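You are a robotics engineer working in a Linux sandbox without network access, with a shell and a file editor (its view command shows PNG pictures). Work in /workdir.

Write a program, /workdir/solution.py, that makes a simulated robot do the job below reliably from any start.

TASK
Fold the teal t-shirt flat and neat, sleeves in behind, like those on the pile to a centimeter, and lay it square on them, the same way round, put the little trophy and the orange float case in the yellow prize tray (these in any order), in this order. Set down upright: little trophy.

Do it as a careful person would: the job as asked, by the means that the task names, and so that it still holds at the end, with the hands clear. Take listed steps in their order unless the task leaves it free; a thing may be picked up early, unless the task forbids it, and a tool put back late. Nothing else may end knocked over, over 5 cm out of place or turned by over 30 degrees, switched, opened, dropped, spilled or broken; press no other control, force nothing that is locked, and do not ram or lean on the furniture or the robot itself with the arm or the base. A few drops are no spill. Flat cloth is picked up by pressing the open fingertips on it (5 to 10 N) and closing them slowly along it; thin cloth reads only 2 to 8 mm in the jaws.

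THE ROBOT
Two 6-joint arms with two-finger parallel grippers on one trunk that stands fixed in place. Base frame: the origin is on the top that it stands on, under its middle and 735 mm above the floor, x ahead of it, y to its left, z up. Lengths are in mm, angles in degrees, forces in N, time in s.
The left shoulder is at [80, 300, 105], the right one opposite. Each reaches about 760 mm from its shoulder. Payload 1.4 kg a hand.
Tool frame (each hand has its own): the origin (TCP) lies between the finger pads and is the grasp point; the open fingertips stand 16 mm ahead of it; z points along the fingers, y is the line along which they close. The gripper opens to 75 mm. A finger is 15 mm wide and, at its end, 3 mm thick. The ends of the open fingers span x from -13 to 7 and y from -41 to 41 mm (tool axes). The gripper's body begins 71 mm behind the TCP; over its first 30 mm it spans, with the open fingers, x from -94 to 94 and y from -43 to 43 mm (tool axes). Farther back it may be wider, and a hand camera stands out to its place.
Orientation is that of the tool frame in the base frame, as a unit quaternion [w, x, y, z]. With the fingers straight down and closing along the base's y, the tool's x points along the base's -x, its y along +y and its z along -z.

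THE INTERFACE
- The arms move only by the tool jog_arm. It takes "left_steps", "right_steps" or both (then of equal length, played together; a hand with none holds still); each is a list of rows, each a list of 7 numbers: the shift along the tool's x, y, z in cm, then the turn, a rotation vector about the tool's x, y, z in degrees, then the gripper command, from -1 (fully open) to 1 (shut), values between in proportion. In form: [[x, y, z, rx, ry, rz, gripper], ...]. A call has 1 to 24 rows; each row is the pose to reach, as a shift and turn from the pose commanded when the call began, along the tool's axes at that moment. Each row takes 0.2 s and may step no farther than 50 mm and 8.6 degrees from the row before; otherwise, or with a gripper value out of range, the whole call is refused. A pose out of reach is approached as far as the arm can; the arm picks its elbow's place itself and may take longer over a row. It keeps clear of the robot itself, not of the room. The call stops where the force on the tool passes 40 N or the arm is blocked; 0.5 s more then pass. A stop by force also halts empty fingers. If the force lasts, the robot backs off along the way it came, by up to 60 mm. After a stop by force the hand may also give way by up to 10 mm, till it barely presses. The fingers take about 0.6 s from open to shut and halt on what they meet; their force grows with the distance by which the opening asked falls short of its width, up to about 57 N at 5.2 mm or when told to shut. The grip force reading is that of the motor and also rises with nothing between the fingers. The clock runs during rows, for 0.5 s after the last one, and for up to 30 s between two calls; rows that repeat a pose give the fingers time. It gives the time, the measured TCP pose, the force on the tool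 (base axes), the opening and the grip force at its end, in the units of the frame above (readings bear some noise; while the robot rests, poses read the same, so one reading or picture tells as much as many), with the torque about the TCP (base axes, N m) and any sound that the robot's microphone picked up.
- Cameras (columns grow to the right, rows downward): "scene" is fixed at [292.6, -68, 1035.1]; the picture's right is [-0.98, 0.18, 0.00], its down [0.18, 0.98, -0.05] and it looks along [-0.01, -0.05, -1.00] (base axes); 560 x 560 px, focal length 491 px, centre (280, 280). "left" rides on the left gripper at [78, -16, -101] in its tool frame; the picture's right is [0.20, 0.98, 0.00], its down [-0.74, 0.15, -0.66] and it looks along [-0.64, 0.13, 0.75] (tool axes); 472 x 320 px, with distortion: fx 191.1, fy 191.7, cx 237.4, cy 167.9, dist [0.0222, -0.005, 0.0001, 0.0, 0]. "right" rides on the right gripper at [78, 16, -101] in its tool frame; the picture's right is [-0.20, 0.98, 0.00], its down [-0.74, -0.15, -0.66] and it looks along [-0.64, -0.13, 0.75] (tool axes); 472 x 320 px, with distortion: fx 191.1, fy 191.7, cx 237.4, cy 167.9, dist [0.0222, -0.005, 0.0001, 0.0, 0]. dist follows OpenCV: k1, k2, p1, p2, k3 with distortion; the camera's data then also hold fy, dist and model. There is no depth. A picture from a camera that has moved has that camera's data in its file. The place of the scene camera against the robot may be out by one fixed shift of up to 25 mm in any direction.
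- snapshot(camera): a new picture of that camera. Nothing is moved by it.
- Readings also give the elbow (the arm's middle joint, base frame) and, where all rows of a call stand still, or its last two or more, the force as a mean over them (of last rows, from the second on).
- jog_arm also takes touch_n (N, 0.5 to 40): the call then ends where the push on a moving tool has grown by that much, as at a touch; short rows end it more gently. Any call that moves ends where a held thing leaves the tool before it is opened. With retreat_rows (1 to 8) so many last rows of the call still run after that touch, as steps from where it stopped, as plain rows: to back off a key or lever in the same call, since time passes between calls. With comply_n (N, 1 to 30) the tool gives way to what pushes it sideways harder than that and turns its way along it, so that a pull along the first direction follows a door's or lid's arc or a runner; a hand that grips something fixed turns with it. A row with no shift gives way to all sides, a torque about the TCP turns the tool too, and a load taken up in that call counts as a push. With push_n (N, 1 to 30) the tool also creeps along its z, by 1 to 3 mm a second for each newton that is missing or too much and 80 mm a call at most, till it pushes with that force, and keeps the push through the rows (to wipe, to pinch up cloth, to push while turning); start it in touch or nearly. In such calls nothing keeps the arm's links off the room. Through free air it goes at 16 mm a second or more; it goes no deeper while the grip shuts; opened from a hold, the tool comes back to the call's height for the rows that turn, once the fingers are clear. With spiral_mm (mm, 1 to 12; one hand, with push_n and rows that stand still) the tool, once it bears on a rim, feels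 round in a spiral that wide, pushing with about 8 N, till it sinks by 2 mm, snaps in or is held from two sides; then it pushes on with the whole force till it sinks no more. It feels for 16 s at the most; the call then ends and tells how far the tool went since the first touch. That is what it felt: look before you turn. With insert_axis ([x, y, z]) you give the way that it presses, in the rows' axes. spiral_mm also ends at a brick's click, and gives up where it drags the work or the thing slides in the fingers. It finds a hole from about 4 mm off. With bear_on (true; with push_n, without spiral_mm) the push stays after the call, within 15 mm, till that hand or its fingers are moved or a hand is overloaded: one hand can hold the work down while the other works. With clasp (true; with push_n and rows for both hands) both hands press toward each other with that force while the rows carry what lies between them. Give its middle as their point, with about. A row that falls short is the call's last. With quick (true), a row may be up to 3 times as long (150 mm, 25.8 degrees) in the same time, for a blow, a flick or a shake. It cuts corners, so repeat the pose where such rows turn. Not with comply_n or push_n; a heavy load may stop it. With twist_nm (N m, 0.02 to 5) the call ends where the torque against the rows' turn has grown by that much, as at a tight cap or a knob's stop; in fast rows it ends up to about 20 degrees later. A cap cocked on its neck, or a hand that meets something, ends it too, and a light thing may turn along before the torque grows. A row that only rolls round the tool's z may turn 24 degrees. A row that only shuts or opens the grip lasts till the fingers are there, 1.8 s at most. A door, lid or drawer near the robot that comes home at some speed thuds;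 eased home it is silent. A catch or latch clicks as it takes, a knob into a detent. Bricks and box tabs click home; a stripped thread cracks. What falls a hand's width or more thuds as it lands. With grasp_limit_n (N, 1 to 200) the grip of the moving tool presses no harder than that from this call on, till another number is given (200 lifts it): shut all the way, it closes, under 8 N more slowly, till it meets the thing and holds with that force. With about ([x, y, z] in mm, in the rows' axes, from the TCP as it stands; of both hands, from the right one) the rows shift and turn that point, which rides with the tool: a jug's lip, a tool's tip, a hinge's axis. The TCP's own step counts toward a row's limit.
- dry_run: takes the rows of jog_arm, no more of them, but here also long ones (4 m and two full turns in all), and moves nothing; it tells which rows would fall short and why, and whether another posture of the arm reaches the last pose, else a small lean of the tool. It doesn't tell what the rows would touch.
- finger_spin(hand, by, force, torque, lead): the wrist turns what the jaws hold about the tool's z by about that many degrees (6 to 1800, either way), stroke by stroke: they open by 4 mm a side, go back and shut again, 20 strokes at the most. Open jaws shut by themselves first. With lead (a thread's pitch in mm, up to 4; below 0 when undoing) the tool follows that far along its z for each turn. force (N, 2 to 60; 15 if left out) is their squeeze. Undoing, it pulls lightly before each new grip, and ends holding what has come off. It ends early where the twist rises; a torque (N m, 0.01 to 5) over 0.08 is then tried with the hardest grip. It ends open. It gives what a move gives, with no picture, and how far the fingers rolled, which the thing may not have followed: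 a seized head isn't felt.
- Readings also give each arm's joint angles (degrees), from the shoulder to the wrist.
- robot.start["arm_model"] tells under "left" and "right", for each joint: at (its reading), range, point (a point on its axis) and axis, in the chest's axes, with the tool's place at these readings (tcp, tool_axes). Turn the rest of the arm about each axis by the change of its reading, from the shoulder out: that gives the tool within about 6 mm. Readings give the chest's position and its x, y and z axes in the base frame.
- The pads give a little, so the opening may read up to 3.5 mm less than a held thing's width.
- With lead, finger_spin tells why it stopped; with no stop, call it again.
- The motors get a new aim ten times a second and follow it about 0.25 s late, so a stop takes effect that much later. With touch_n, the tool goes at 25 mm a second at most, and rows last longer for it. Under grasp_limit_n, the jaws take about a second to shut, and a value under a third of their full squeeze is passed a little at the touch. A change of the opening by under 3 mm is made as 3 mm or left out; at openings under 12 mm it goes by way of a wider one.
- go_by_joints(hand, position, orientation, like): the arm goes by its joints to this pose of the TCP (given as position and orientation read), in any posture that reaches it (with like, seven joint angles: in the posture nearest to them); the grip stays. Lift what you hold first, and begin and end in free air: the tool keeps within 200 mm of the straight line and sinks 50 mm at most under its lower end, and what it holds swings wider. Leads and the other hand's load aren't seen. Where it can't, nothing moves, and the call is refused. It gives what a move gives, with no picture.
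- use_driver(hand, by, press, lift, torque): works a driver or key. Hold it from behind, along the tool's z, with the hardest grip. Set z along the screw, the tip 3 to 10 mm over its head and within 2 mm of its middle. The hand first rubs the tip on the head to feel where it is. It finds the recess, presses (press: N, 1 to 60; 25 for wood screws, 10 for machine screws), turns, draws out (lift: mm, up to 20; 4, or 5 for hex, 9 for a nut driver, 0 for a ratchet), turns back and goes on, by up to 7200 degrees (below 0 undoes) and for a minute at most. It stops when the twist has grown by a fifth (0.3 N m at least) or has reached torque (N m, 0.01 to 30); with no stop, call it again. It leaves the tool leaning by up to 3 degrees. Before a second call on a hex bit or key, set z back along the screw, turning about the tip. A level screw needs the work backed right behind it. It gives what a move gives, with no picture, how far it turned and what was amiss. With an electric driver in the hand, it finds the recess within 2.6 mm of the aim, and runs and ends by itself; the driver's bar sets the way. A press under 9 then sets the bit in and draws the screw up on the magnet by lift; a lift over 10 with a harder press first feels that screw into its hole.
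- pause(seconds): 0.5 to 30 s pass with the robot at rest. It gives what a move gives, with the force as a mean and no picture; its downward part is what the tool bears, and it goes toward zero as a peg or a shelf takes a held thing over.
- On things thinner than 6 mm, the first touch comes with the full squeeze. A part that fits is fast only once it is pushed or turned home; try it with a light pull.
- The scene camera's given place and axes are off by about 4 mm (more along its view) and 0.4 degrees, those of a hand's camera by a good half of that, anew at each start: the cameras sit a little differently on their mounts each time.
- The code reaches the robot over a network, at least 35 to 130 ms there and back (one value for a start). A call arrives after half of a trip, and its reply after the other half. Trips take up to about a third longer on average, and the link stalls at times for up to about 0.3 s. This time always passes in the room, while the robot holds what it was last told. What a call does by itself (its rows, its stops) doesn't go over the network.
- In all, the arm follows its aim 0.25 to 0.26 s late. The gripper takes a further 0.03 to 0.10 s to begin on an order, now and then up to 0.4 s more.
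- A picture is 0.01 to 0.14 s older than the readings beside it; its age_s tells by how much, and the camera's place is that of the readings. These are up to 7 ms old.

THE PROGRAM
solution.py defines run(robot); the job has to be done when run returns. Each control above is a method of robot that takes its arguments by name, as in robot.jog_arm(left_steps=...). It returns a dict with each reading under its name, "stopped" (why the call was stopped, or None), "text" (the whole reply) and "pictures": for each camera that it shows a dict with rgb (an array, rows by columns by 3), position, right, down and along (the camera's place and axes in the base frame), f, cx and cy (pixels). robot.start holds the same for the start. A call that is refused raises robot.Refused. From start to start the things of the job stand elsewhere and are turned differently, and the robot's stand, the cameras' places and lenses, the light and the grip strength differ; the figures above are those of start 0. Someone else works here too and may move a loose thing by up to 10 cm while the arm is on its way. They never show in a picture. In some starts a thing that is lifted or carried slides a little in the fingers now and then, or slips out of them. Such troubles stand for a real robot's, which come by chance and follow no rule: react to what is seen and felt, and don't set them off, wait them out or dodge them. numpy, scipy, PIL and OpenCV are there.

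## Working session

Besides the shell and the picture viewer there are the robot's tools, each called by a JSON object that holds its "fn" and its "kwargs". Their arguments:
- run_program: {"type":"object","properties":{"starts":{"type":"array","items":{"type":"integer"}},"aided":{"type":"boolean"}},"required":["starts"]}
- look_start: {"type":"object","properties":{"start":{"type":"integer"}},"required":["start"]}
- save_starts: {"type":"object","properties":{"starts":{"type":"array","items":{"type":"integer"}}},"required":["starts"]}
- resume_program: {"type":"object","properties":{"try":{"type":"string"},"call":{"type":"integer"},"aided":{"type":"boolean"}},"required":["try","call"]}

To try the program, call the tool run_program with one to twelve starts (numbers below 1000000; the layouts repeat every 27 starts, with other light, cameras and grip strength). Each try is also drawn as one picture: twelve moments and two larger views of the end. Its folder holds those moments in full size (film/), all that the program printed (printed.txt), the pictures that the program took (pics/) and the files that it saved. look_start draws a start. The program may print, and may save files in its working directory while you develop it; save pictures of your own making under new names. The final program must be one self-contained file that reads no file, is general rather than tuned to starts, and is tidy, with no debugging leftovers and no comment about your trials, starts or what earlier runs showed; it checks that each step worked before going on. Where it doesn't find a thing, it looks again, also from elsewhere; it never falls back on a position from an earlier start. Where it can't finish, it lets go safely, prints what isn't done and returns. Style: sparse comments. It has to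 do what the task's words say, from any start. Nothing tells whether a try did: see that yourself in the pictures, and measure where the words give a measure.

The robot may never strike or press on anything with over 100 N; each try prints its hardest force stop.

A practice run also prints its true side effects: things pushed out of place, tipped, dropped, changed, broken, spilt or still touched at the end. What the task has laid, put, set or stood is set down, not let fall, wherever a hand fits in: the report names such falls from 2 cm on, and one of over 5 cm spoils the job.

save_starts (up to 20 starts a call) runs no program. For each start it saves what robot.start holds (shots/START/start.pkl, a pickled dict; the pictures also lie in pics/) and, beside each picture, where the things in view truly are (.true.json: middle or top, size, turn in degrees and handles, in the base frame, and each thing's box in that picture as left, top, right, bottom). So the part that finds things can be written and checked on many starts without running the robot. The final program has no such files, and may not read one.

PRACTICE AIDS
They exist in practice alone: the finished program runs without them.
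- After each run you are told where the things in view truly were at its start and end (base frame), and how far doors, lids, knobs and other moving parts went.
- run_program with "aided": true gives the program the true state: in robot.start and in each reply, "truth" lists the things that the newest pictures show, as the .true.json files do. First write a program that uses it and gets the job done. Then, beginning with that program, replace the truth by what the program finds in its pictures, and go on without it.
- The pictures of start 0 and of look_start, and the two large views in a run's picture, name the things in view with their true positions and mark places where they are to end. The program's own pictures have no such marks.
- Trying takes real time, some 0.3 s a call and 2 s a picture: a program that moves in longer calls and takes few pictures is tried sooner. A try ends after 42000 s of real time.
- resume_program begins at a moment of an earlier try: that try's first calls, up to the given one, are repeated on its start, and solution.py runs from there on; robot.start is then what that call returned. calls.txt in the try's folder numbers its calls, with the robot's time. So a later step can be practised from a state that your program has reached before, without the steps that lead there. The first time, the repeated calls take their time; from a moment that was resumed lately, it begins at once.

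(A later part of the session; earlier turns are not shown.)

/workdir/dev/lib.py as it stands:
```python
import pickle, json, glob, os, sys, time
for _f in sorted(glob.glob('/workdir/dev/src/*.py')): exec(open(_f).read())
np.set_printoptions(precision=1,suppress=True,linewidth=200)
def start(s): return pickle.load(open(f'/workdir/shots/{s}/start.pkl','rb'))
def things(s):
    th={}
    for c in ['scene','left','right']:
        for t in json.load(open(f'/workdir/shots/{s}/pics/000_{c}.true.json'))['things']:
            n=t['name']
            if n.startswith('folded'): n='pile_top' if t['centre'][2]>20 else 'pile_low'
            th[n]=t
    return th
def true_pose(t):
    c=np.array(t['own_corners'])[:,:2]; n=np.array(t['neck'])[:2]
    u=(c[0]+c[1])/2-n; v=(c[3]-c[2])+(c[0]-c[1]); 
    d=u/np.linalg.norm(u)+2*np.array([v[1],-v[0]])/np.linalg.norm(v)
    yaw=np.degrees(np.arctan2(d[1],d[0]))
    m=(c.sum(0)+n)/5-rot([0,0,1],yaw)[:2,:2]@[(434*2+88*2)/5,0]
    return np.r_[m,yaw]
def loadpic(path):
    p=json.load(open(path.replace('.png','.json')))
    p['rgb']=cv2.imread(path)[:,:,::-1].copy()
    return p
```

```bash
cd /workdir; cat dev/src/e_fold.py
```

```text
EDGE, NORMAL = edge_points(OUTLINE, 6)
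SLEEVE_TIP, HEM_CORNER = HALF[8], HALF[11]
HALF_STRIP, FOLD_Z = 91.5, (5, 8)
P = dict(apex=(95, 48), endz=(22, 24), lines=((100, 88), (103, 84)), short=12, end=474, top=66, lean=35, bias=0, along=-8, near=6, lag=11,  #D
         cuff=(36, 17, 22), upright=False, bite=36, wide=48, path='steep', aim=(-8, 0, -2), corner=(58, 68, 30, 4))  #D

# Where the open fingers come down, their axes and opening, their way while closing, and the way farther into the cloth.
Pinch = namedtuple('Pinch', 'xy R gap shift deeper')


def hover(bot, aims):
    """Brings the fingertips exactly over their places on the cloth."""
    for arm, aim in aims.items():
        if np.linalg.norm(arm.aim.tip - aim.tip) > 60:
            bot.travel(arm, aim.tip + 65 * Z, aim.R)
    for height in (34, 22, 17):
        bot.move({arm: [aim.shifted(height * Z)] for arm, aim in aims.items()})
        if bot.trim(aims) < 2 and height < 30:
            break


def touch_down(bot, aims):
    hover(bot, aims)
    bot.move({arm: [aim.shifted(6 * Z), aim.but(press=2.5)] for arm, aim in aims.items()})
    for arm in aims:
        arm.aim = arm.aim.but(tip=with_z(arm.aim.tip, bot.where(arm)[0][2]))


def rise(bot, arms, height=55):
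    bot.move({arm: [arm.aim.shifted(z * Z, press=0) for z in (2, 18, height)] for arm in arms})


def slide(bot, pose, goal, spots, z):
    """Presses lightly on the cloth at each arm's spot and slides it to the goal."""
    aims, ways = {}, {}
    for arm, uv in spots.items():
        for farther in range(0, 100, 10):
            a, b = (with_z(placed(at, np.add(uv, [farther, 0])), z) for at in (pose, goal))
            far = max((a, b), key=arm.distance)
            aims[arm] = Aim(a, upright(arm, far + 20 * Z, roll=-0.6 * bearing(far[:2] - arm.base) * (uv[0] < 150)), 30, 0)
            if not any(arm.cramped(tip, aims[arm].R) for tip in (a, b)):
                break
        ways[arm] = (b - a) * (1 + 7 / (np.linalg.norm(b - a) + 3))
    touch_down(bot, aims)
    bot.move({arm: [arm.aim.but(press=3.5), arm.aim.shifted(way, press=3.5)] for arm, way in ways.items()}, step=20)
    rise(bot, spots)
    bot.park(*spots)


def shut_along(bot, shifts, press):
    k = int(max(arm.aim.gap for arm in shifts) / 7)
    bot.move({arm: [arm.aim.shifted(with_z(shift, 0) * i / k, gap=arm.aim.gap * (1 - i / k), press=press) for i in [*range(k + 1), k]]
              for arm, shift in shifts.items()})


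def pinch(bot, pinches, z=0.0, least=0.9):
    """Pinches up the cloth with each hand, and tells where its two fingertips came down."""
    touched, left = {}, pinches
    for attempt in range(4):
        touch_down(bot, {arm: Aim(with_z(p.xy + 5 * attempt * p.deeper, z), p.R, p.gap, 0) for arm, p in left.items()})
        for arm, p in left.items():
            tip, R = bot.where(arm)
            touched[arm] = tip[:2] + np.outer([1, -1], R[:2, 1]) * p.gap / 2
        shut_along(bot, {arm: p.shift for arm, p in left.items()}, 6 + attempt)
        log('gaps', [bot.opening(a) for a in left])  #D
        left = {arm: p for arm, p in left.items() if bot.opening(arm) < least}
        if not left:
            return touched
        for arm in left: peek(bot, arm, 'miss')  #D
        bot.move({arm: [arm.aim.shifted(3 * Z, gap=p.gap, press=0), arm.aim.shifted(25 * Z, gap=p.gap, press=0)] for arm, p in left.items()})
    raise Trouble('the cloth could not be pinched up')


def check_held(bot, arms):
    if any(bot.opening(arm) < 0.4 for arm in arms):
        raise Trouble('the cloth slipped out of the fingers')


def let_go(bot, ways, gap):
    """Opens the hands and draws them out along their ways, which strokes the pinched cloth flat."""
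    bot.move({arm: [arm.aim.shifted(with_z(way * share, z), gap=gap) for share, z in ((0, 1), (0, 2), (1, 7), (1, 25), (1, 60))]
              for arm, way in ways.items()}, step=30)
    views = [bot.look(arm) for arm in ways]
    bot.park(*ways)
    return views


class Shirt:
    """The t-shirt on the table: its pose, and those of its edges that lie still."""

    def __init__(self, pose):
        self.pose, self.points, self.normals = pose, EDGE, NORMAL
        self.half = {1: None, -1: None}

    def track(self, view, guess=None, least=0.25):
        guess = self.pose if guess is None else guess
        self.pose, share = fit_pose([view], guess, self.points, self.normals, 3)
        log('track', self.pose, round(share, 2))  #D
        if FAKE: self.pose, share = np.array(guess, float), 1  #D
        if share < least:
            raise Trouble('the t-shirt does not lie as it should')

    def follow(self, view):
        """Like track, but the arms may hide the cloth for the moment."""
        pose, share = fit_pose([view], self.pose, self.points, self.normals, 3)
        log('track', pose, round(share, 2))  #D
        if share > 0.12 and not FAKE:
            self.pose = pose

    def lift_side(self, side):
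        keep = self.points[:, 1] * side < 60
        self.points, self.normals = self.points[keep], self.normals[keep]

    def add_fold(self, views, side):
        us = np.arange(20.0, 426, 6)
        vs = side_line(views, self.pose, us, side * (HALF_STRIP + 4), FOLD_Z, 30)
        if FAKE: vs = us * 0 + side * 92  #D
        seen = np.isfinite(vs)
        log('fold', side, vs[::6])  #D
        if seen.mean() < 0.5:
            raise Trouble('a side did not fold in')
        self.points = np.vstack([self.points, np.c_[us, vs][seen]])
        self.normals = np.vstack([self.normals, np.tile([0, side], (seen.sum(), 1))])
        self.half[side] = side * np.interp(np.arange(437), us[seen], vs[seen])


def folding_place(bot, shirt, side, things):
    """Where both hands reach a side of the t-shirt best, with the cloth clear of all else, and what that costs."""
    arm, other = bot.arms[::side]
    edge = shirt.points[::2]
    best = np.inf, None
    for x in range(60, 140, 5):
        for y in range(-100, 101, 5):
            goal = np.array([x, y, 0.0])
            gap = clearance(placed(goal, edge), things)
            cost = (0.5 * max(0, other.distance(placed(goal, [424, 154 * side])) - 595) + 0.03 * np.linalg.norm(goal[:2] - shirt.pose[:2])
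                    + max(0, 145 - arm.distance(placed(goal, SLEEVE_TIP * [1, side]))) + 2.5 * max(0, 14 - gap) + 0.05 * abs(y))
            if cost < best[0]:
                best = cost, goal
    return best


def excess_width(view, shirt, side, expected):
    """How much too far out the new fold lies, near the sleeve and near the hem."""
    us = np.arange(60, 390, 6)
    wanted = HALF_STRIP if shirt.half[-side] is None else np.clip(2 * HALF_STRIP - shirt.half[-side][us], HALF_STRIP - 7, HALF_STRIP + 7)
    over = side * side_line([view], shirt.pose, us, side * (HALF_STRIP + 8), FOLD_Z, 30) - wanted - expected
    seen = np.abs(np.nan_to_num(over, nan=99)) < 20
    share = ramp(us[seen], 110, 330)
    A = np.vstack([np.c_[1 - share, share] / 6, [[0.2, 0], [0, 0.2], [0.2, -0.2]]])
    log('over', over[::5] + expected)  #D
    return expected + np.linalg.lstsq(A, np.r_[over[seen] / 6, 0, 0, 0], rcond=None)[0]


def fold_side(bot, shirt, side):
    """Lays one side with its sleeve over the back: the near hand takes the sleeve, the far one the hem."""
    arm, other = hands = bot.arms[::side]
    second = shirt.half[-side] is not None

    def spot(u, v):
        return placed(shirt.pose, [u, v * side])

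    def way(deg):
        return unit(shirt.pose[2] + deg * side)

    sleeve, hem = spot(*SLEEVE_TIP) - 9 * way(103), spot(*(HEM_CORNER - [14.5, 6]))
    touched = pinch(bot, {arm: Pinch(sleeve, upright(arm, with_z(sleeve, 20), closing=bearing(way(103))), 28, -14 * way(103), -way(103)),
                          other: Pinch(hem, leaning(other, with_z(hem, 10), bearing(way(105)), 38), 28, -14 * way(105), -way(45))})
    grips = np.array([min(side * local(shirt.pose, touched[hand])[:, 1]) for hand in hands])
    starts = [hand.aim.but(press=0) for hand in hands]
    begins = [local(shirt.pose, start.tip) * [1, side] for start in starts]
    ends = 2 * np.array(P['lines'][second]) - grips + P['short']
    if second:
        ends += 2 * np.clip([HALF_STRIP - shirt.half[-side][a:b].mean() for a, b in ((40, 180), (260, 400))], -7, 7)
    log('grips', grips, 'ends', ends)  #D
    shirt.lift_side(side)

    def at(k, t):
        """The hands rise and sink about as far as they advance, so that the cloth isn't pulled along the table."""
        (u, v), start = begins[k], starts[k]
        share = max(0, t - 0.18) / 0.82 if k else t
        gone, left = (v - ends[k]) * share, (v - ends[k]) * (1 - share)
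        tip = with_z(spot(u, v - gone), min(start.tip[2] + 3 + 8 * min(1, 6 * t) + gone, P['apex'][k], P['endz'][k] + 0.9 * (left + P['short'])))
        return Aim(tip, start.R if k else tilted(arm, tip, rot(Z, -26 * side * t) @ start.R, 30 * min(1, t / 0.75)), 0, 0)

    for part in (range(6), range(6, 11), range(11, 15), range(15, 17)):
        bot.move({hand: [at(k, t / 16) for t in part] for k, hand in enumerate(hands)}, step=45)
        check_held(bot, hands)
        view = bot.scene()
        shirt.follow(view)
    for expected in (P['short'] / 2, 0):
        pulls = np.clip(1.8 * excess_width(view, shirt, side, expected), 0, 26 if expected else 12)
        log('pulls', pulls)  #D
        if pulls.max() < 3 and not expected:
            break
        bot.move({hand: [hand.aim.but(tip=with_z(hand.aim.tip[:2] - pull * way(90), z))] for hand, pull, z in zip(hands, pulls, P['endz'])})
        check_held(bot, hands)
        view = bot.scene()
        shirt.follow(view)
    keep(view, 'S_held'); peek(bot, other, 'held'); log('held', np.array([local(shirt.pose, bot.where(h)[0])[1] * side for h in hands]))  #D

    def release(hand, z, length):
        low = hand.aim.but(tip=with_z(hand.aim.tip, z))
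        return [low] + [low.shifted(with_z(-share * length * way(90), up), gap=18) for share, up in ((0, 0), (0, 0), (0.5, 0), (1, 2), (1, 20), (1, 60))]

    if P['upright']:
        bot.move({other: release(other, 15, 12)})
        views = [bot.look(other)]
        bot.park(other)
        tip = with_z(arm.aim.tip, P['cuff'][1 + second])
        R = next((R for R in (tilted(arm, tip, arm.aim.R, -deg) for deg in range(48, 0, -4)) if arm.reaches(tip, R)), arm.aim.R)
        log('upright', np.degrees(np.arccos(-R[2, 2])))  #D
        bot.move({arm: [Aim(tip, R, 0, 0)]})
        bot.move({arm: release(arm, P['cuff'][1 + second], P['cuff'][0])})
        keep(bot.look(arm), arm.name[0] + '_cuff')  #D
        bot.park(arm)
    else:
        bot.move({arm: release(arm, P['cuff'][1 + second], P['cuff'][0]), other: release(other, 15, 12)})
        views = [bot.look(other)]
        keep(bot.look(arm), arm.name[0] + '_cuff')  #D
        bot.park(*hands)
    view = bot.scene()
    show(bot, 'flap', view); keep(views[0], other.name[0] + '_flap')  #D
    shirt.track(view)
    shirt.add_fold([view, views[0]], side)
    return view


def fold_in_half(bot, shirt, view):
    """Draws the shoulders low over the strip to its hem, so that the sleeves end inside and the front on top."""
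    yaw, pinches, corners = shirt.pose[2], {}, {}
    for arm in bot.arms:
        vs = np.arange(8.0, 76, 3)
        off = end_line([view], shirt.pose, -2, vs * arm.side, -1, 3, 30) - np.interp(vs, HALF[:6, 1], HALF[:6, 0])
        vs = arm.side * side_line([view], shirt.pose, np.arange(20.0, 50, 3), HALF_STRIP * arm.side, FOLD_Z, 30)
        if FAKE: off, vs = np.zeros(9), np.full(9, 91)  #D
        if min(np.isfinite(off).sum(), np.isfinite(vs).sum()) < 3:
            raise Trouble('a shoulder of the t-shirt was not seen')
        corners[arm] = np.array([9 + np.nanmedian(off), arm.side * np.nanmedian(vs)])
        out = unit(yaw + 132 * arm.side)
        pinches[arm] = Pinch(placed(shirt.pose, corners[arm]) - 10 * out, tool_axes(yaw - 138 * arm.side, P['lean']), 38, -19 * out, -out)
    touched = pinch(bot, pinches, z=3, least=1.0)
    grips = {arm: max(local(shirt.pose, tips), key=lambda uv: uv[0]) for arm, tips in touched.items()}
    starts = {arm: local(shirt.pose, arm.aim.tip) for arm in grips}
    shoulders = np.mean([*corners.values()], 0)
    us = np.arange(240, 390)
    middle = np.polyval(np.polyfit(us, (shirt.half[1] - shirt.half[-1])[us] / 2, 1), 400)
    log('corners', *corners.values(), 'grips', *grips.values(), 'middle', middle)  #D

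    def at(arm, share, z):
        u, v = starts[arm]
        u += (P['end'] + 2 * (shoulders[0] - 9) - grips[arm][0] - u) * share
        v += 7 * arm.side * min(1, 4 * share) + (middle + P['bias'] - shoulders[1]) * share
        return Aim(with_z(placed(shirt.pose, [u, v]), z), tool_axes(yaw - (138 - 96 * share) * arm.side, P['lean']), 0, 0)

    top = P['top']
    bot.move({arm: [at(arm, *point) for point in ((0, 12), (0.05, 30), (0.22, top - 15), (0.46, top - 5), (0.7, top), (0.89, top))] for arm in grips})
    check_held(bot, grips)
    bot.trim(grips)
    bot.move({arm: [at(arm, *point) for point in ((0.95, top - 10), (0.99, 40), (1, 20))] for arm in grips})
    show(bot, 'halfheld'); state('halfheld', shirt.pose)  #D
    let_go(bot, {arm: 22 * unit(yaw + 48 * arm.side) for arm in grips}, 22)
    show(bot, 'half'); state('half', shirt.pose)  #D
    return np.r_[placed(shirt.pose, [361 + shoulders[0] - 9, middle]), yaw + 180]


def fold(bot, pose, things):
    """Folds the t-shirt on the table, and tells about where the packet lies."""
    shirt = Shirt(pose)
    first = min((1, -1), key=lambda side: folding_place(bot, shirt, side, things)[0])
    for side in (first, -first):
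        cost, goal = folding_place(bot, shirt, side, things)
        log('goal', goal, cost)  #D
        arm, other = bot.arms[::side]
        spots = {arm: (50, 125 * side), other: (50, -125 * side)} if side == first else {other: (70, -60 * side), arm: (330, -60 * side)}
        if np.linalg.norm(goal[:2] - shirt.pose[:2]) > 6:
            slide(bot, shirt.pose, goal, spots, 0 if side == first else 4)
            shirt.track(bot.scene(), goal)
        view = fold_side(bot, shirt, side)
    return fold_in_half(bot, shirt, view)
```

```bash
cd /workdir; cat dev/src/f_stack.py; cat dev/dbg.py; cat dev/fake.py
```

```text
PACKET_Z = 6, 14


def shove(bot, arm, pose, goal, z=7.0, force=4.0):
    """Presses the open fingers on the packet's middle and slides and turns it to the goal."""
    a, b = with_z(pose, z), with_z(goal, z)
    angle, length = wrapped(goal[2] - pose[2]), np.linalg.norm(b - a)
    # The packet lags behind the hand, in its turn less so while it also slides.
    angle += np.clip(2 * angle, -6, 6) * (1 - 0.8 * min(1, length / 80)) + 0.06 * angle
    b = b + (b - a) * 9 / (length + 4)
    first, last = (bearing(p[:2] - arm.base) for p in (a, b))
    R = rot(Z, (first + last - angle) / 2) @ FINGERS_DOWN
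    R = within_reach(arm, max((a, b), key=arm.distance) + 12 * Z, R)
    bot.travel(arm, a + 90 * Z, R)
    bot.move({arm: [Aim(a + 45 * Z, R, 70, 0)]})
    bot.trim([arm])
    bot.move({arm: [Aim(a + 10 * Z, R, 70, 0), Aim(a, R, 70, force - 1)]}, step=15)
    level = bot.where(arm)[0][2]
    log('shove', arm.name, pose, goal, 'level', level, 'tilt', np.degrees(np.arccos(-R[2, 2])))  #D
    count = int(max(abs(angle) / 7.5, np.linalg.norm(b - a) / 22)) + 1
    bot.move({arm: [Aim(with_z(a + (b - a) * t, level), rot(Z, angle * t) @ R, 70, force) for t in np.linspace(0, 1, count + 1)]})
    rise(bot, [arm], 80)
    bot.park(arm)


def packet_on_table(bot, guess, closely=True):
    """The packet's pose and size, and the pictures of it."""
    views = [bot.scene()]
    keep(views[0], 'S_packet')  #D
    if FAKE: return np.array(guess), np.array([224, 186]), packet_views(bot, guess, 25)  #D
    score, pose = spot_packet(views, guess, 10, 160, 30)
    log('spot', pose, score)  #D
    if score < 0.85 or closely:
        views += packet_views(bot, pose if score > 0.85 else guess, 25)
        score, pose = spot_packet(views, guess, 10, 160, 30)
    if score < 0.5:
        raise Trouble('the folded t-shirt was not found')
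    pose, size = measure_packet(views, pose, PACKET_Z)
    log('packet', pose, size, score); state('packet', pose)  #D
    return pose, size, views


def move_packet(bot, pose, goal, closely=False):
    shove(bot, min(bot.arms, key=lambda arm: max(arm.distance(pose), arm.distance(goal))), pose, goal)
    return packet_on_table(bot, goal, closely)


def beside(pile):
    return np.r_[placed(pile, [0, -272]), pile[2]]


def turn_round(bot, pose, pile, things):
    """Slides the packet to a free place and turns it about the same way round as the pile."""
    spots = np.stack(np.meshgrid(np.arange(220, 380, 10.0), np.arange(-80, 160, 10.0)), -1).reshape(-1, 2)
    room = min(spots, key=lambda xy: 10 * max(0, 170 - clearance(xy, things)) + 0.2 * np.linalg.norm(xy - beside(pile)[:2])
               + max(0, min(arm.distance(xy) for arm in bot.arms) - 360))
    pose = move_packet(bot, pose, np.r_[room, pose[2]])[0]
    for _ in range(4):
        pose = move_packet(bot, pose, np.r_[room, pile[2]])[0]
        if abs(wrapped(pile[2] - pose[2])) < 20:
            return pose
    raise Trouble('the folded t-shirt could not be turned round')


def bring_beside(bot, pose, pile):
    """Slides the packet square to the pile's right."""
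    for _ in range(4):
        pose, size, views = move_packet(bot, pose, beside(pile), True)
        angle, off = abs(wrapped(pile[2] - pose[2])), np.abs(local(beside(pile), pose))
        if angle < 2.5 and off[0] < 7 and off[1] < 15:
            break
    if angle > 10 or off.max() > 30:
        raise Trouble('the folded t-shirt could not be brought to the pile')
    return pose, size, views


def edge_axes(yaw, lean):
    """Closing across the packet, with the fingers leaning toward its middle."""
    return rot(Z, yaw - 90) @ rot(Y, -lean) @ rot(Z, 90) @ FINGERS_DOWN


def take_edge(bot, arm, inner, yaw, wide):
    """Pinches the packet's left edge whole: one fingertip presses at `inner`, the other closes along the table."""
    def at(gap, z, press=0):
        R = within_reach(arm, with_z(inner, 10), edge_axes(yaw, min(35, np.degrees(np.arcsin(7 / max(gap, 10))))))
        half = R[:, 1] * np.sign(R[:2, 1] @ unit(yaw + 90)) * max(gap, 8) / 2
        return Aim(with_z(inner + half[:2], z + abs(half[2])), R, gap, press)

    bot.travel(arm, *at(wide, 90)[:2])
    for z in (55, 40):
        bot.move({arm: [at(wide, z)]})
        bot.trim([arm])
    bot.move({arm: [at(wide, 10), at(wide, 0, 3)]}, step=15)
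    z = min(0, bot.where(arm)[0][2] - at(wide, 0).tip[2])
    bot.move({arm: [at(gap, z, 6) for gap in (*range(wide, 26, -6), 21, 17, 14, 12, 10, 6, 0, 0)]})
    log('edge gap', bot.opening(arm), 'z', z, bot.where(arm)[0] - with_z(inner, 0))  #D


def draw_onto_pile(bot, pose, views, pile):
    """Takes the packet by its left edge, lifts that edge over the pile and draws the rest after it."""
    arm, along = bot.left, P['along']
    edge = side_line(views, pose, np.arange(-28.0, 13, 4), 94, PACKET_Z)
    if FAKE: edge = np.full(9, 94)  #D
    if np.isfinite(edge).sum() < 3:
        raise Trouble('the left edge of the folded t-shirt was not seen')
    for deeper in (0, 3, 6):
        take_edge(bot, arm, placed(pose, [along, np.nanmedian(edge) - P['bite'] - deeper]), pose[2], P['wide'] + deeper)
        if bot.opening(arm) > 2.5:
            break
        bot.move({arm: [arm.aim.shifted(z * Z, gap=44, press=0) for z in (3, 4, 70)]})
    else:
        raise Trouble('the folded t-shirt could not be gripped')
    peek(bot, arm, 'edge'); corners_log(bot, 'edge', pile)  #D
    first, last = (local(frame, bot.where(arm)[0])[1] for frame in (pile, pose))
    last += P['aim'][1]
    parts = dict(steep=(((first, 30), (first + 10, 100), (first + 50, 150), (-50, 155)), ((last - 60, 150),), ((last - 26, 112), (last - 10, 75), (last, 56))),
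                 gradual=(((first, 30), (first + 10, 100), (first + 50, 150), (-60, 152)), ((-25, 125), (5, 95), (last - 35, 72)), ((last - 12, 60), (last, 56))),
                 late=(((first, 30), (first + 10, 100), (first + 50, 150), (-50, 155)), ((-10, 145), (last - 45, 100), (last - 30, 70)), ((last - 12, 60), (last, 56))))[P['path']]
    for part in parts:
        bot.move({arm: [Aim(with_z(placed(pile, [along + P['aim'][0], v]), z), edge_axes(pile[2], 30), 0, 0) for v, z in part]}, step=25)
        check_held(bot, [arm])
        bot.trim([arm])
        peek(bot, arm, 'over')  #D
    log('CORN hand', local(pile, bot.where(arm)[0]), last)  #D
    let_go(bot, {arm: 25 * unit(pile[2] + 90)}, 24)
    corners_log(bot, 'laid', pile)  #D


def stroke(bot, xy, way, yaw):
    """Presses lightly on the t-shirt that lies on the pile, and draws its cloth along by about `way`."""
    arm = bot.left
    a = with_z(xy, 48)
    b = a + with_z(way * (1 + P['lag'] / np.linalg.norm(way)), 0)
    R = leaning(arm, max((a, b), key=arm.distance) + 12 * Z, yaw + 90)
    bot.travel(arm, a + 80 * Z, R)
    bot.move({arm: [Aim(a + 45 * Z, R, 24, 0)]})
    bot.trim([arm])
    bot.move({arm: [Aim(a + 10 * Z, R, 24, 0), Aim(a, R, 24, 2)]}, step=15)
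    level = bot.where(arm)[0][2]
    bot.move({arm: [Aim(with_z(p, level), R, 24, 3) for p in (a, b)]}, step=10)
    log('CORN stroke', local(true_pile(), xy), placed(np.r_[0, 0, -yaw], way), 'hand', placed(np.r_[0, 0, -yaw], (bot.where(arm)[0] - a)[:2]), round(level))  #D
    rise(bot, [arm], 60)


def print_pose(bot, pose, z):
    """The pose of the print on a folded t-shirt whose top is that high; None if it isn't seen."""
    for higher, looks in ((8, PRINT_LOOKS), (30, EDGE_LOOKS + PRINT_LOOKS)):
        seen = find_print(packet_views(bot, pose, z + higher, looks), np.r_[placed(pose, [38, 0]), pose[2]], z)
        if FAKE: return np.r_[placed(pose, [42, 0]) + (z > 30) * 7, pose[2]]  #D
        if seen is not None:
            return seen
    return None


def square_up(bot, pile, middle):
    """Strokes the t-shirt on the pile flat and into its place; `middle` is its pose in the frame of its print."""
    spots = np.array([(u, v) for u in (-62, 66) for v in (-56, 56)], float)
    for attempt in range(8):
        seen = print_pose(bot, pile, 64)
        if seen is None:
            raise Trouble('its print was not seen on the pile')
        pose = np.r_[placed(seen, middle[:2]), seen[2] + middle[2]]
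        ways = placed(pile, spots) - placed(pose, spots)
        miss = np.linalg.norm(ways, axis=1)
        log('on pile', local(pile, pose), round(wrapped(pose[2] - pile[2]), 1), miss); corners_log(bot, 'onpile', pile)  #D
        if attempt == 0:
            # The corner at the fold hangs in while it is carried.
            stroke(bot, placed(pose, P['corner'][:2]), placed(np.r_[0, 0, pile[2]], P['corner'][2:]), pile[2])
        elif attempt == 7 or miss.max() < P['near']:
            return miss.max()
        else:
            outward = (ways * (placed(pose, spots) - pose[:2])).sum(1) / np.linalg.norm(spots, axis=1)
            k = np.argmax(0.6 * outward + miss)
            stroke(bot, placed(pose, spots[k]), 0.85 * ways[k], pile[2])


def stack(bot, pose, pile, things):
    pose = turn_round(bot, pose, pile, things)
    pile = fit_pile(bot, pile)
    if pile is None:
        raise Trouble('the pile of t-shirts is not where it was')
    pose, size, views = bring_beside(bot, pose, pile)
    seen = print_pose(bot, pose, 20)
    if seen is None:
        raise Trouble('the front of the folded t-shirt does not show on top')
    log('fish in packet', local(pose, seen), wrapped(seen[2] - pose[2])); corners_log(bot, 'before', pile)  #D
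    draw_onto_pile(bot, pose, views, pile)
    miss = square_up(bot, pile, np.r_[local(seen, pose), pose[2] - seen[2]])
    packet_views(bot, pile, 70)  #D
    if miss > 10:
        raise Trouble(f'it lies {miss:.0f} mm off the pile')
    if np.nanmax(np.abs(size - PILE_SIZE[:2])) > 14:
        raise Trouble(f'it is folded to {size[0]:.0f} by {size[1]:.0f} mm, unlike those on the pile')


import json, os, pickle, time
np.set_printoptions(precision=1, suppress=True, linewidth=200)
T0 = time.time()
LAST = {}


def log(*a):
    with open('log.txt', 'a') as f:
        print(f'[{time.time() - T0:.0f}]', *a, file=f)


_check = Bot.check
def check(self, arms):
    for arm in arms:
        tip, R = self.where(arm)
        log(f" t={self.read['t']:.1f} {arm.name[0]} aim={arm.aim[0]} d={tip - arm.aim[0]} dr={turn_vector(R @ arm.aim.R.T)} F={np.array(self.read[arm.name + '_ft_force'])} gap={self.opening(arm)} gf={self.read[arm.name + '_gripper_force']}", self.read['stopped'] or '')
        with open('joints.txt', 'a') as f:
            print(json.dumps([arm.name, arm.asked[2].tolist(), self.joints(arm).tolist(), self.read[arm.name + '_ft_force'], tip.tolist(), arm.aim[0].tolist(), self.read[arm.name + '_moment']]), file=f)
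    if self.read['stopped'] or 'reach' in self.read['text'] or 'short' in self.read['text']:
        log([l for l in self.read['text'].split('\n') if 'reach' in l or 'stop' in l or 'short' in l])
    _check(self, arms)
Bot.check = check


def snapshot(self, camera):
    r = self.robot.snapshot(camera=camera)
    LAST['truth'] = r.get('truth', [])
    for t in LAST['truth']:
        if 'centre' in t: LAST.setdefault('all', {})[t['name'] + str(t['name'].startswith('folded') and t['centre'][2] > 20)] = t
    return View(r['pictures'][camera])
Bot.snapshot = snapshot


def keep(view, tag):
    LAST['k'] = LAST.get('k', 0) + 1
    os.makedirs('v', exist_ok=True)
    name = f"v/{LAST['k']:02d}_{tag}"
    cv2.imwrite(name + '.png', view.rgb[:, :, ::-1])
    pickle.dump(dict(pos=view.pos, R=view.R, f=view.f, c=view.c, k=view.k, truth=LAST.get('truth'), all=LAST.get('all'), free=view.free > 0), open(name + '.pkl', 'wb'))
    log('pic', name)
    return view


def true_shirt():
    return [t for t in LAST['truth'] if t['name'] == 'teal t-shirt'][0]


def show(bot, tag, view=None):
    keep(view or bot.scene(), 'S_' + tag)
    try:
        t = true_shirt()
        log(tag, {k: t[k] for k in t if k not in ('name', 'box', 'corners')})
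    except IndexError:
        pass


def peek(bot, arm, tag):
    keep(bot.look(arm), arm.name[0] + '_' + tag)


def true_frame(side):
    t = true_shirt()
    k = 0 if side > 0 else 1
    seen = np.array([t['neck'], t['own_corners'][k], t['own_corners'][3 - k]])[:, :2]
    model = np.array([(0, 0), (434, 166.5 * side), (88, 252 * side)])
    return least_squares(lambda x: (placed(x, model) - seen).ravel(), np.r_[seen[0], 0]).x


def variant(robot):
    return VAR.get(round(float(robot.start['pictures']['scene']['f']), 1), '{}')


def save_cal(bot):
    pickle.dump((bot.scene_error, bot.left.errors, bot.right.errors), open('cal.pkl', 'wb'))
    log('cal', bot.scene_error, bot.left.errors, bot.right.errors)


FAKE = os.environ.get('FAKE')


def resume(robot, start, cal):
    first = robot.start
    robot.start = pickle.load(open(f'/workdir/shots/{start}/start.pkl', 'rb'))
    bot = Bot(robot)
    if not FAKE:
        bot.scene_error, bot.left.errors, bot.right.errors = pickle.load(open(f'/workdir/runs/{cal}/cal.pkl', 'rb'))
    bot.read = robot.pause(seconds=0.5)
    for arm in bot.arms:
        bot.adopt(arm, 30)
        bot.park(arm)
    return bot


def nth():
    """How many tries have been made since the build."""
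    return 0 if FAKE else max(int(d[:3]) for d in os.listdir('/workdir/runs') if os.path.exists(f'/workdir/runs/{d}/printed.txt')) - BUILT - 1


def truth_of(name):
    t = [t for t in LAST.get('all', {}).values() if t['name'] == name]
    if not t: return np.full(3, np.nan)
    t = max(t, key=lambda t: t['centre'][2])
    return np.r_[t['centre'][:2], t.get('yaw', 0)]


def true_pile():
    return truth_of('folded teal t-shirt') - [0, 0, 90]


def state(tag, frame):
    a = LAST.get('all', {})
    if 'teal t-shirtFalse' in a:
        t = a['teal t-shirtFalse']
        log('STATE', tag, 'centre', local(frame, t['centre']), 'neck', local(frame, t['neck']), 'top', t['top_z'], 'corners', local(frame, np.array(t['own_corners'])).ravel(),
            'pile', *[np.r_[local(frame, a[k]['centre']), a[k]['yaw'] - 90 - frame[2]] for k in ('folded teal t-shirtTrue', 'folded teal t-shirtFalse') if k in a])


def corners_log(bot, tag, pile, arm=None):
    keep(bot.scene(), 'S_' + tag)
    if FAKE: return
    if 'teal t-shirtFalse' not in LAST.get('all', {}): return
    t = LAST['all']['teal t-shirtFalse']
    c = np.array(t['corners']); l = local(pile, c); o = np.argsort(bearing_all(l - l.mean(0)))
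    log('CORN', tag, *np.round(np.c_[l, c[:, 2]][o]).astype(int), 'neck', np.round(np.r_[local(pile, t['neck']), t['neck'][2]]), 'hem', np.round(np.c_[local(pile, np.array(t['own_corners'][:2])), np.array(t['own_corners'])[:2, 2]]).ravel(), 'top', t['top_z'], 'pile', local(pile, true_pile()), round(true_pile()[2] - pile[2]))


def bearing_all(l):
    return np.arctan2(l[:, 1], l[:, 0])


# runs solution.py against a kinematic stand-in (pictures are rendered teal outlines) to catch plain bugs
import sys,os; exec(open('/workdir/dev/lib.py').read())
os.environ['FAKE']='1'
_t=open('/workdir/dev/t8.py').read(); exec(_t[_t.index('def segs'):_t.index("if __name__")])
class Refused(Exception): pass
class Fake:
    Refused=Refused
    def __init__(s,n):
        s.start=start(n); s.th=things(n); s.pose=true_pose(s.th['teal t-shirt']); s.r=dict(s.start); s.arm={h:Arm(s.start,h) for h in('left','right')}
        s.cmd={h:(np.array(s.r[h+'_position']),from_quat(s.r[h+'_orientation'])) for h in s.arm}; s.c0=dict(s.cmd); s.r['stopped']=None; s.r['text']=''; s.calls=0
    def set(s,h,p,R,g=None):
        s.cmd[h]=(p,R); p=p.copy(); p[2]=max(p[2],-R[2,2]*16)
        q,ok=s.arm[h].inverse(p,R,np.array(s.r[h+'_joint angles'])[Arm.JOINTS])
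        if not ok: q,ok=s.arm[h].inverse(p,R)
        if not ok: print('FAKE: unreachable',h,p)
        a=np.zeros(7); a[Arm.JOINTS]=q; s.r=dict(s.r); s.r.update({h+'_position':p.tolist(),h+'_orientation':to_quat(R),h+'_joint angles':a.tolist()})
        if g is not None: s.r[h+'_finger_gap']=max(3.5,37.5*(1-g))
    def go_by_joints(s,hand,position,orientation,like=None):
        s.calls+=1; s.r['t']+=1.2; s.set(hand,np.array(position),from_quat(orientation)); return s.r
    def jog_arm(s,**kw):
        s.calls+=1
        for h in s.arm:
            rows=kw.get(h+'_steps')
            if not rows: continue
            assert 1<=len(rows)<=24; p0,R0=s.cmd[h]; pp,Rp=p0,R0; k=3 if kw.get('quick') else 1
            for r in rows:
                p,R=p0+R0@np.array(r[:3])*10,R0@turn(np.array(r[3:6]))
                if np.linalg.norm(p-pp)>50*k or np.linalg.norm(turn_vector(R@Rp.T))>8.6*k: raise Refused(f'step {np.linalg.norm(p-pp)} {np.linalg.norm(turn_vector(R@Rp.T))}')
                pp,Rp=p,R; s.set(h,p,R,r[6])
            s.r['t']+=.2*len(rows)+.5
        s.clash(); return s.r
    def clash(s):
        q={h:np.array(s.r[h+'_joint angles'])[Arm.JOINTS] for h in s.arm}
        n=near(s.arm['left'],q['left'],s.arm['right'],q['right'],1)[0]
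        if n[0]<112: print('FAKE near',s.calls,n,np.round(s.cmd['left'][0]),np.round(s.cmd['right'][0]))
    def pause(s,seconds): return s.r
    def snapshot(s,camera):
        pic=dict(s.start['pictures'][camera])
        if camera!='scene':
            p0,R0=s.c0[camera]; p,R=np.array(s.r[camera+'_position']),from_quat(s.r[camera+'_orientation']); Q=R@R0.T
            pic['position']=p+Q@(np.array(pic['position'])-p0)
            for k in('right','down','along'): pic[k]=Q@np.array(pic[k])
            v=View(pic); h,w=v.light.shape; uv=np.stack(np.meshgrid(np.arange(w),np.arange(h)),-1)
            g=local(s.pose,v.ground(uv,2)).astype(np.float32)
            m=np.full((1200,1200,3),150,np.uint8); cv2.fillPoly(m,[np.round((OUTLINE+600)*16).astype(np.int32)],(50,130,135),cv2.LINE_AA,4)
            pic['rgb']=cv2.remap(m,g[...,0]+600,g[...,1]+600,cv2.INTER_LINEAR,borderMode=cv2.BORDER_REPLICATE)
        return dict(pictures={camera:pic},truth=list(s.th.values()))
if __name__=='__main__':
    for n in sys.argv[1:]:
        os.makedirs('/tmp/fake',exist_ok=True); os.chdir('/tmp/fake'); os.system('rm -rf log.txt v')
        g={}; exec(open('/workdir/solution.py').read(),g); f=Fake(int(n)); g['run'](f)
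        print(n,'calls',f.calls,'t',round(f.r['t'])); os.system("grep -v ' t=\\|pic \\|centre' log.txt | cut -c1-150")
```

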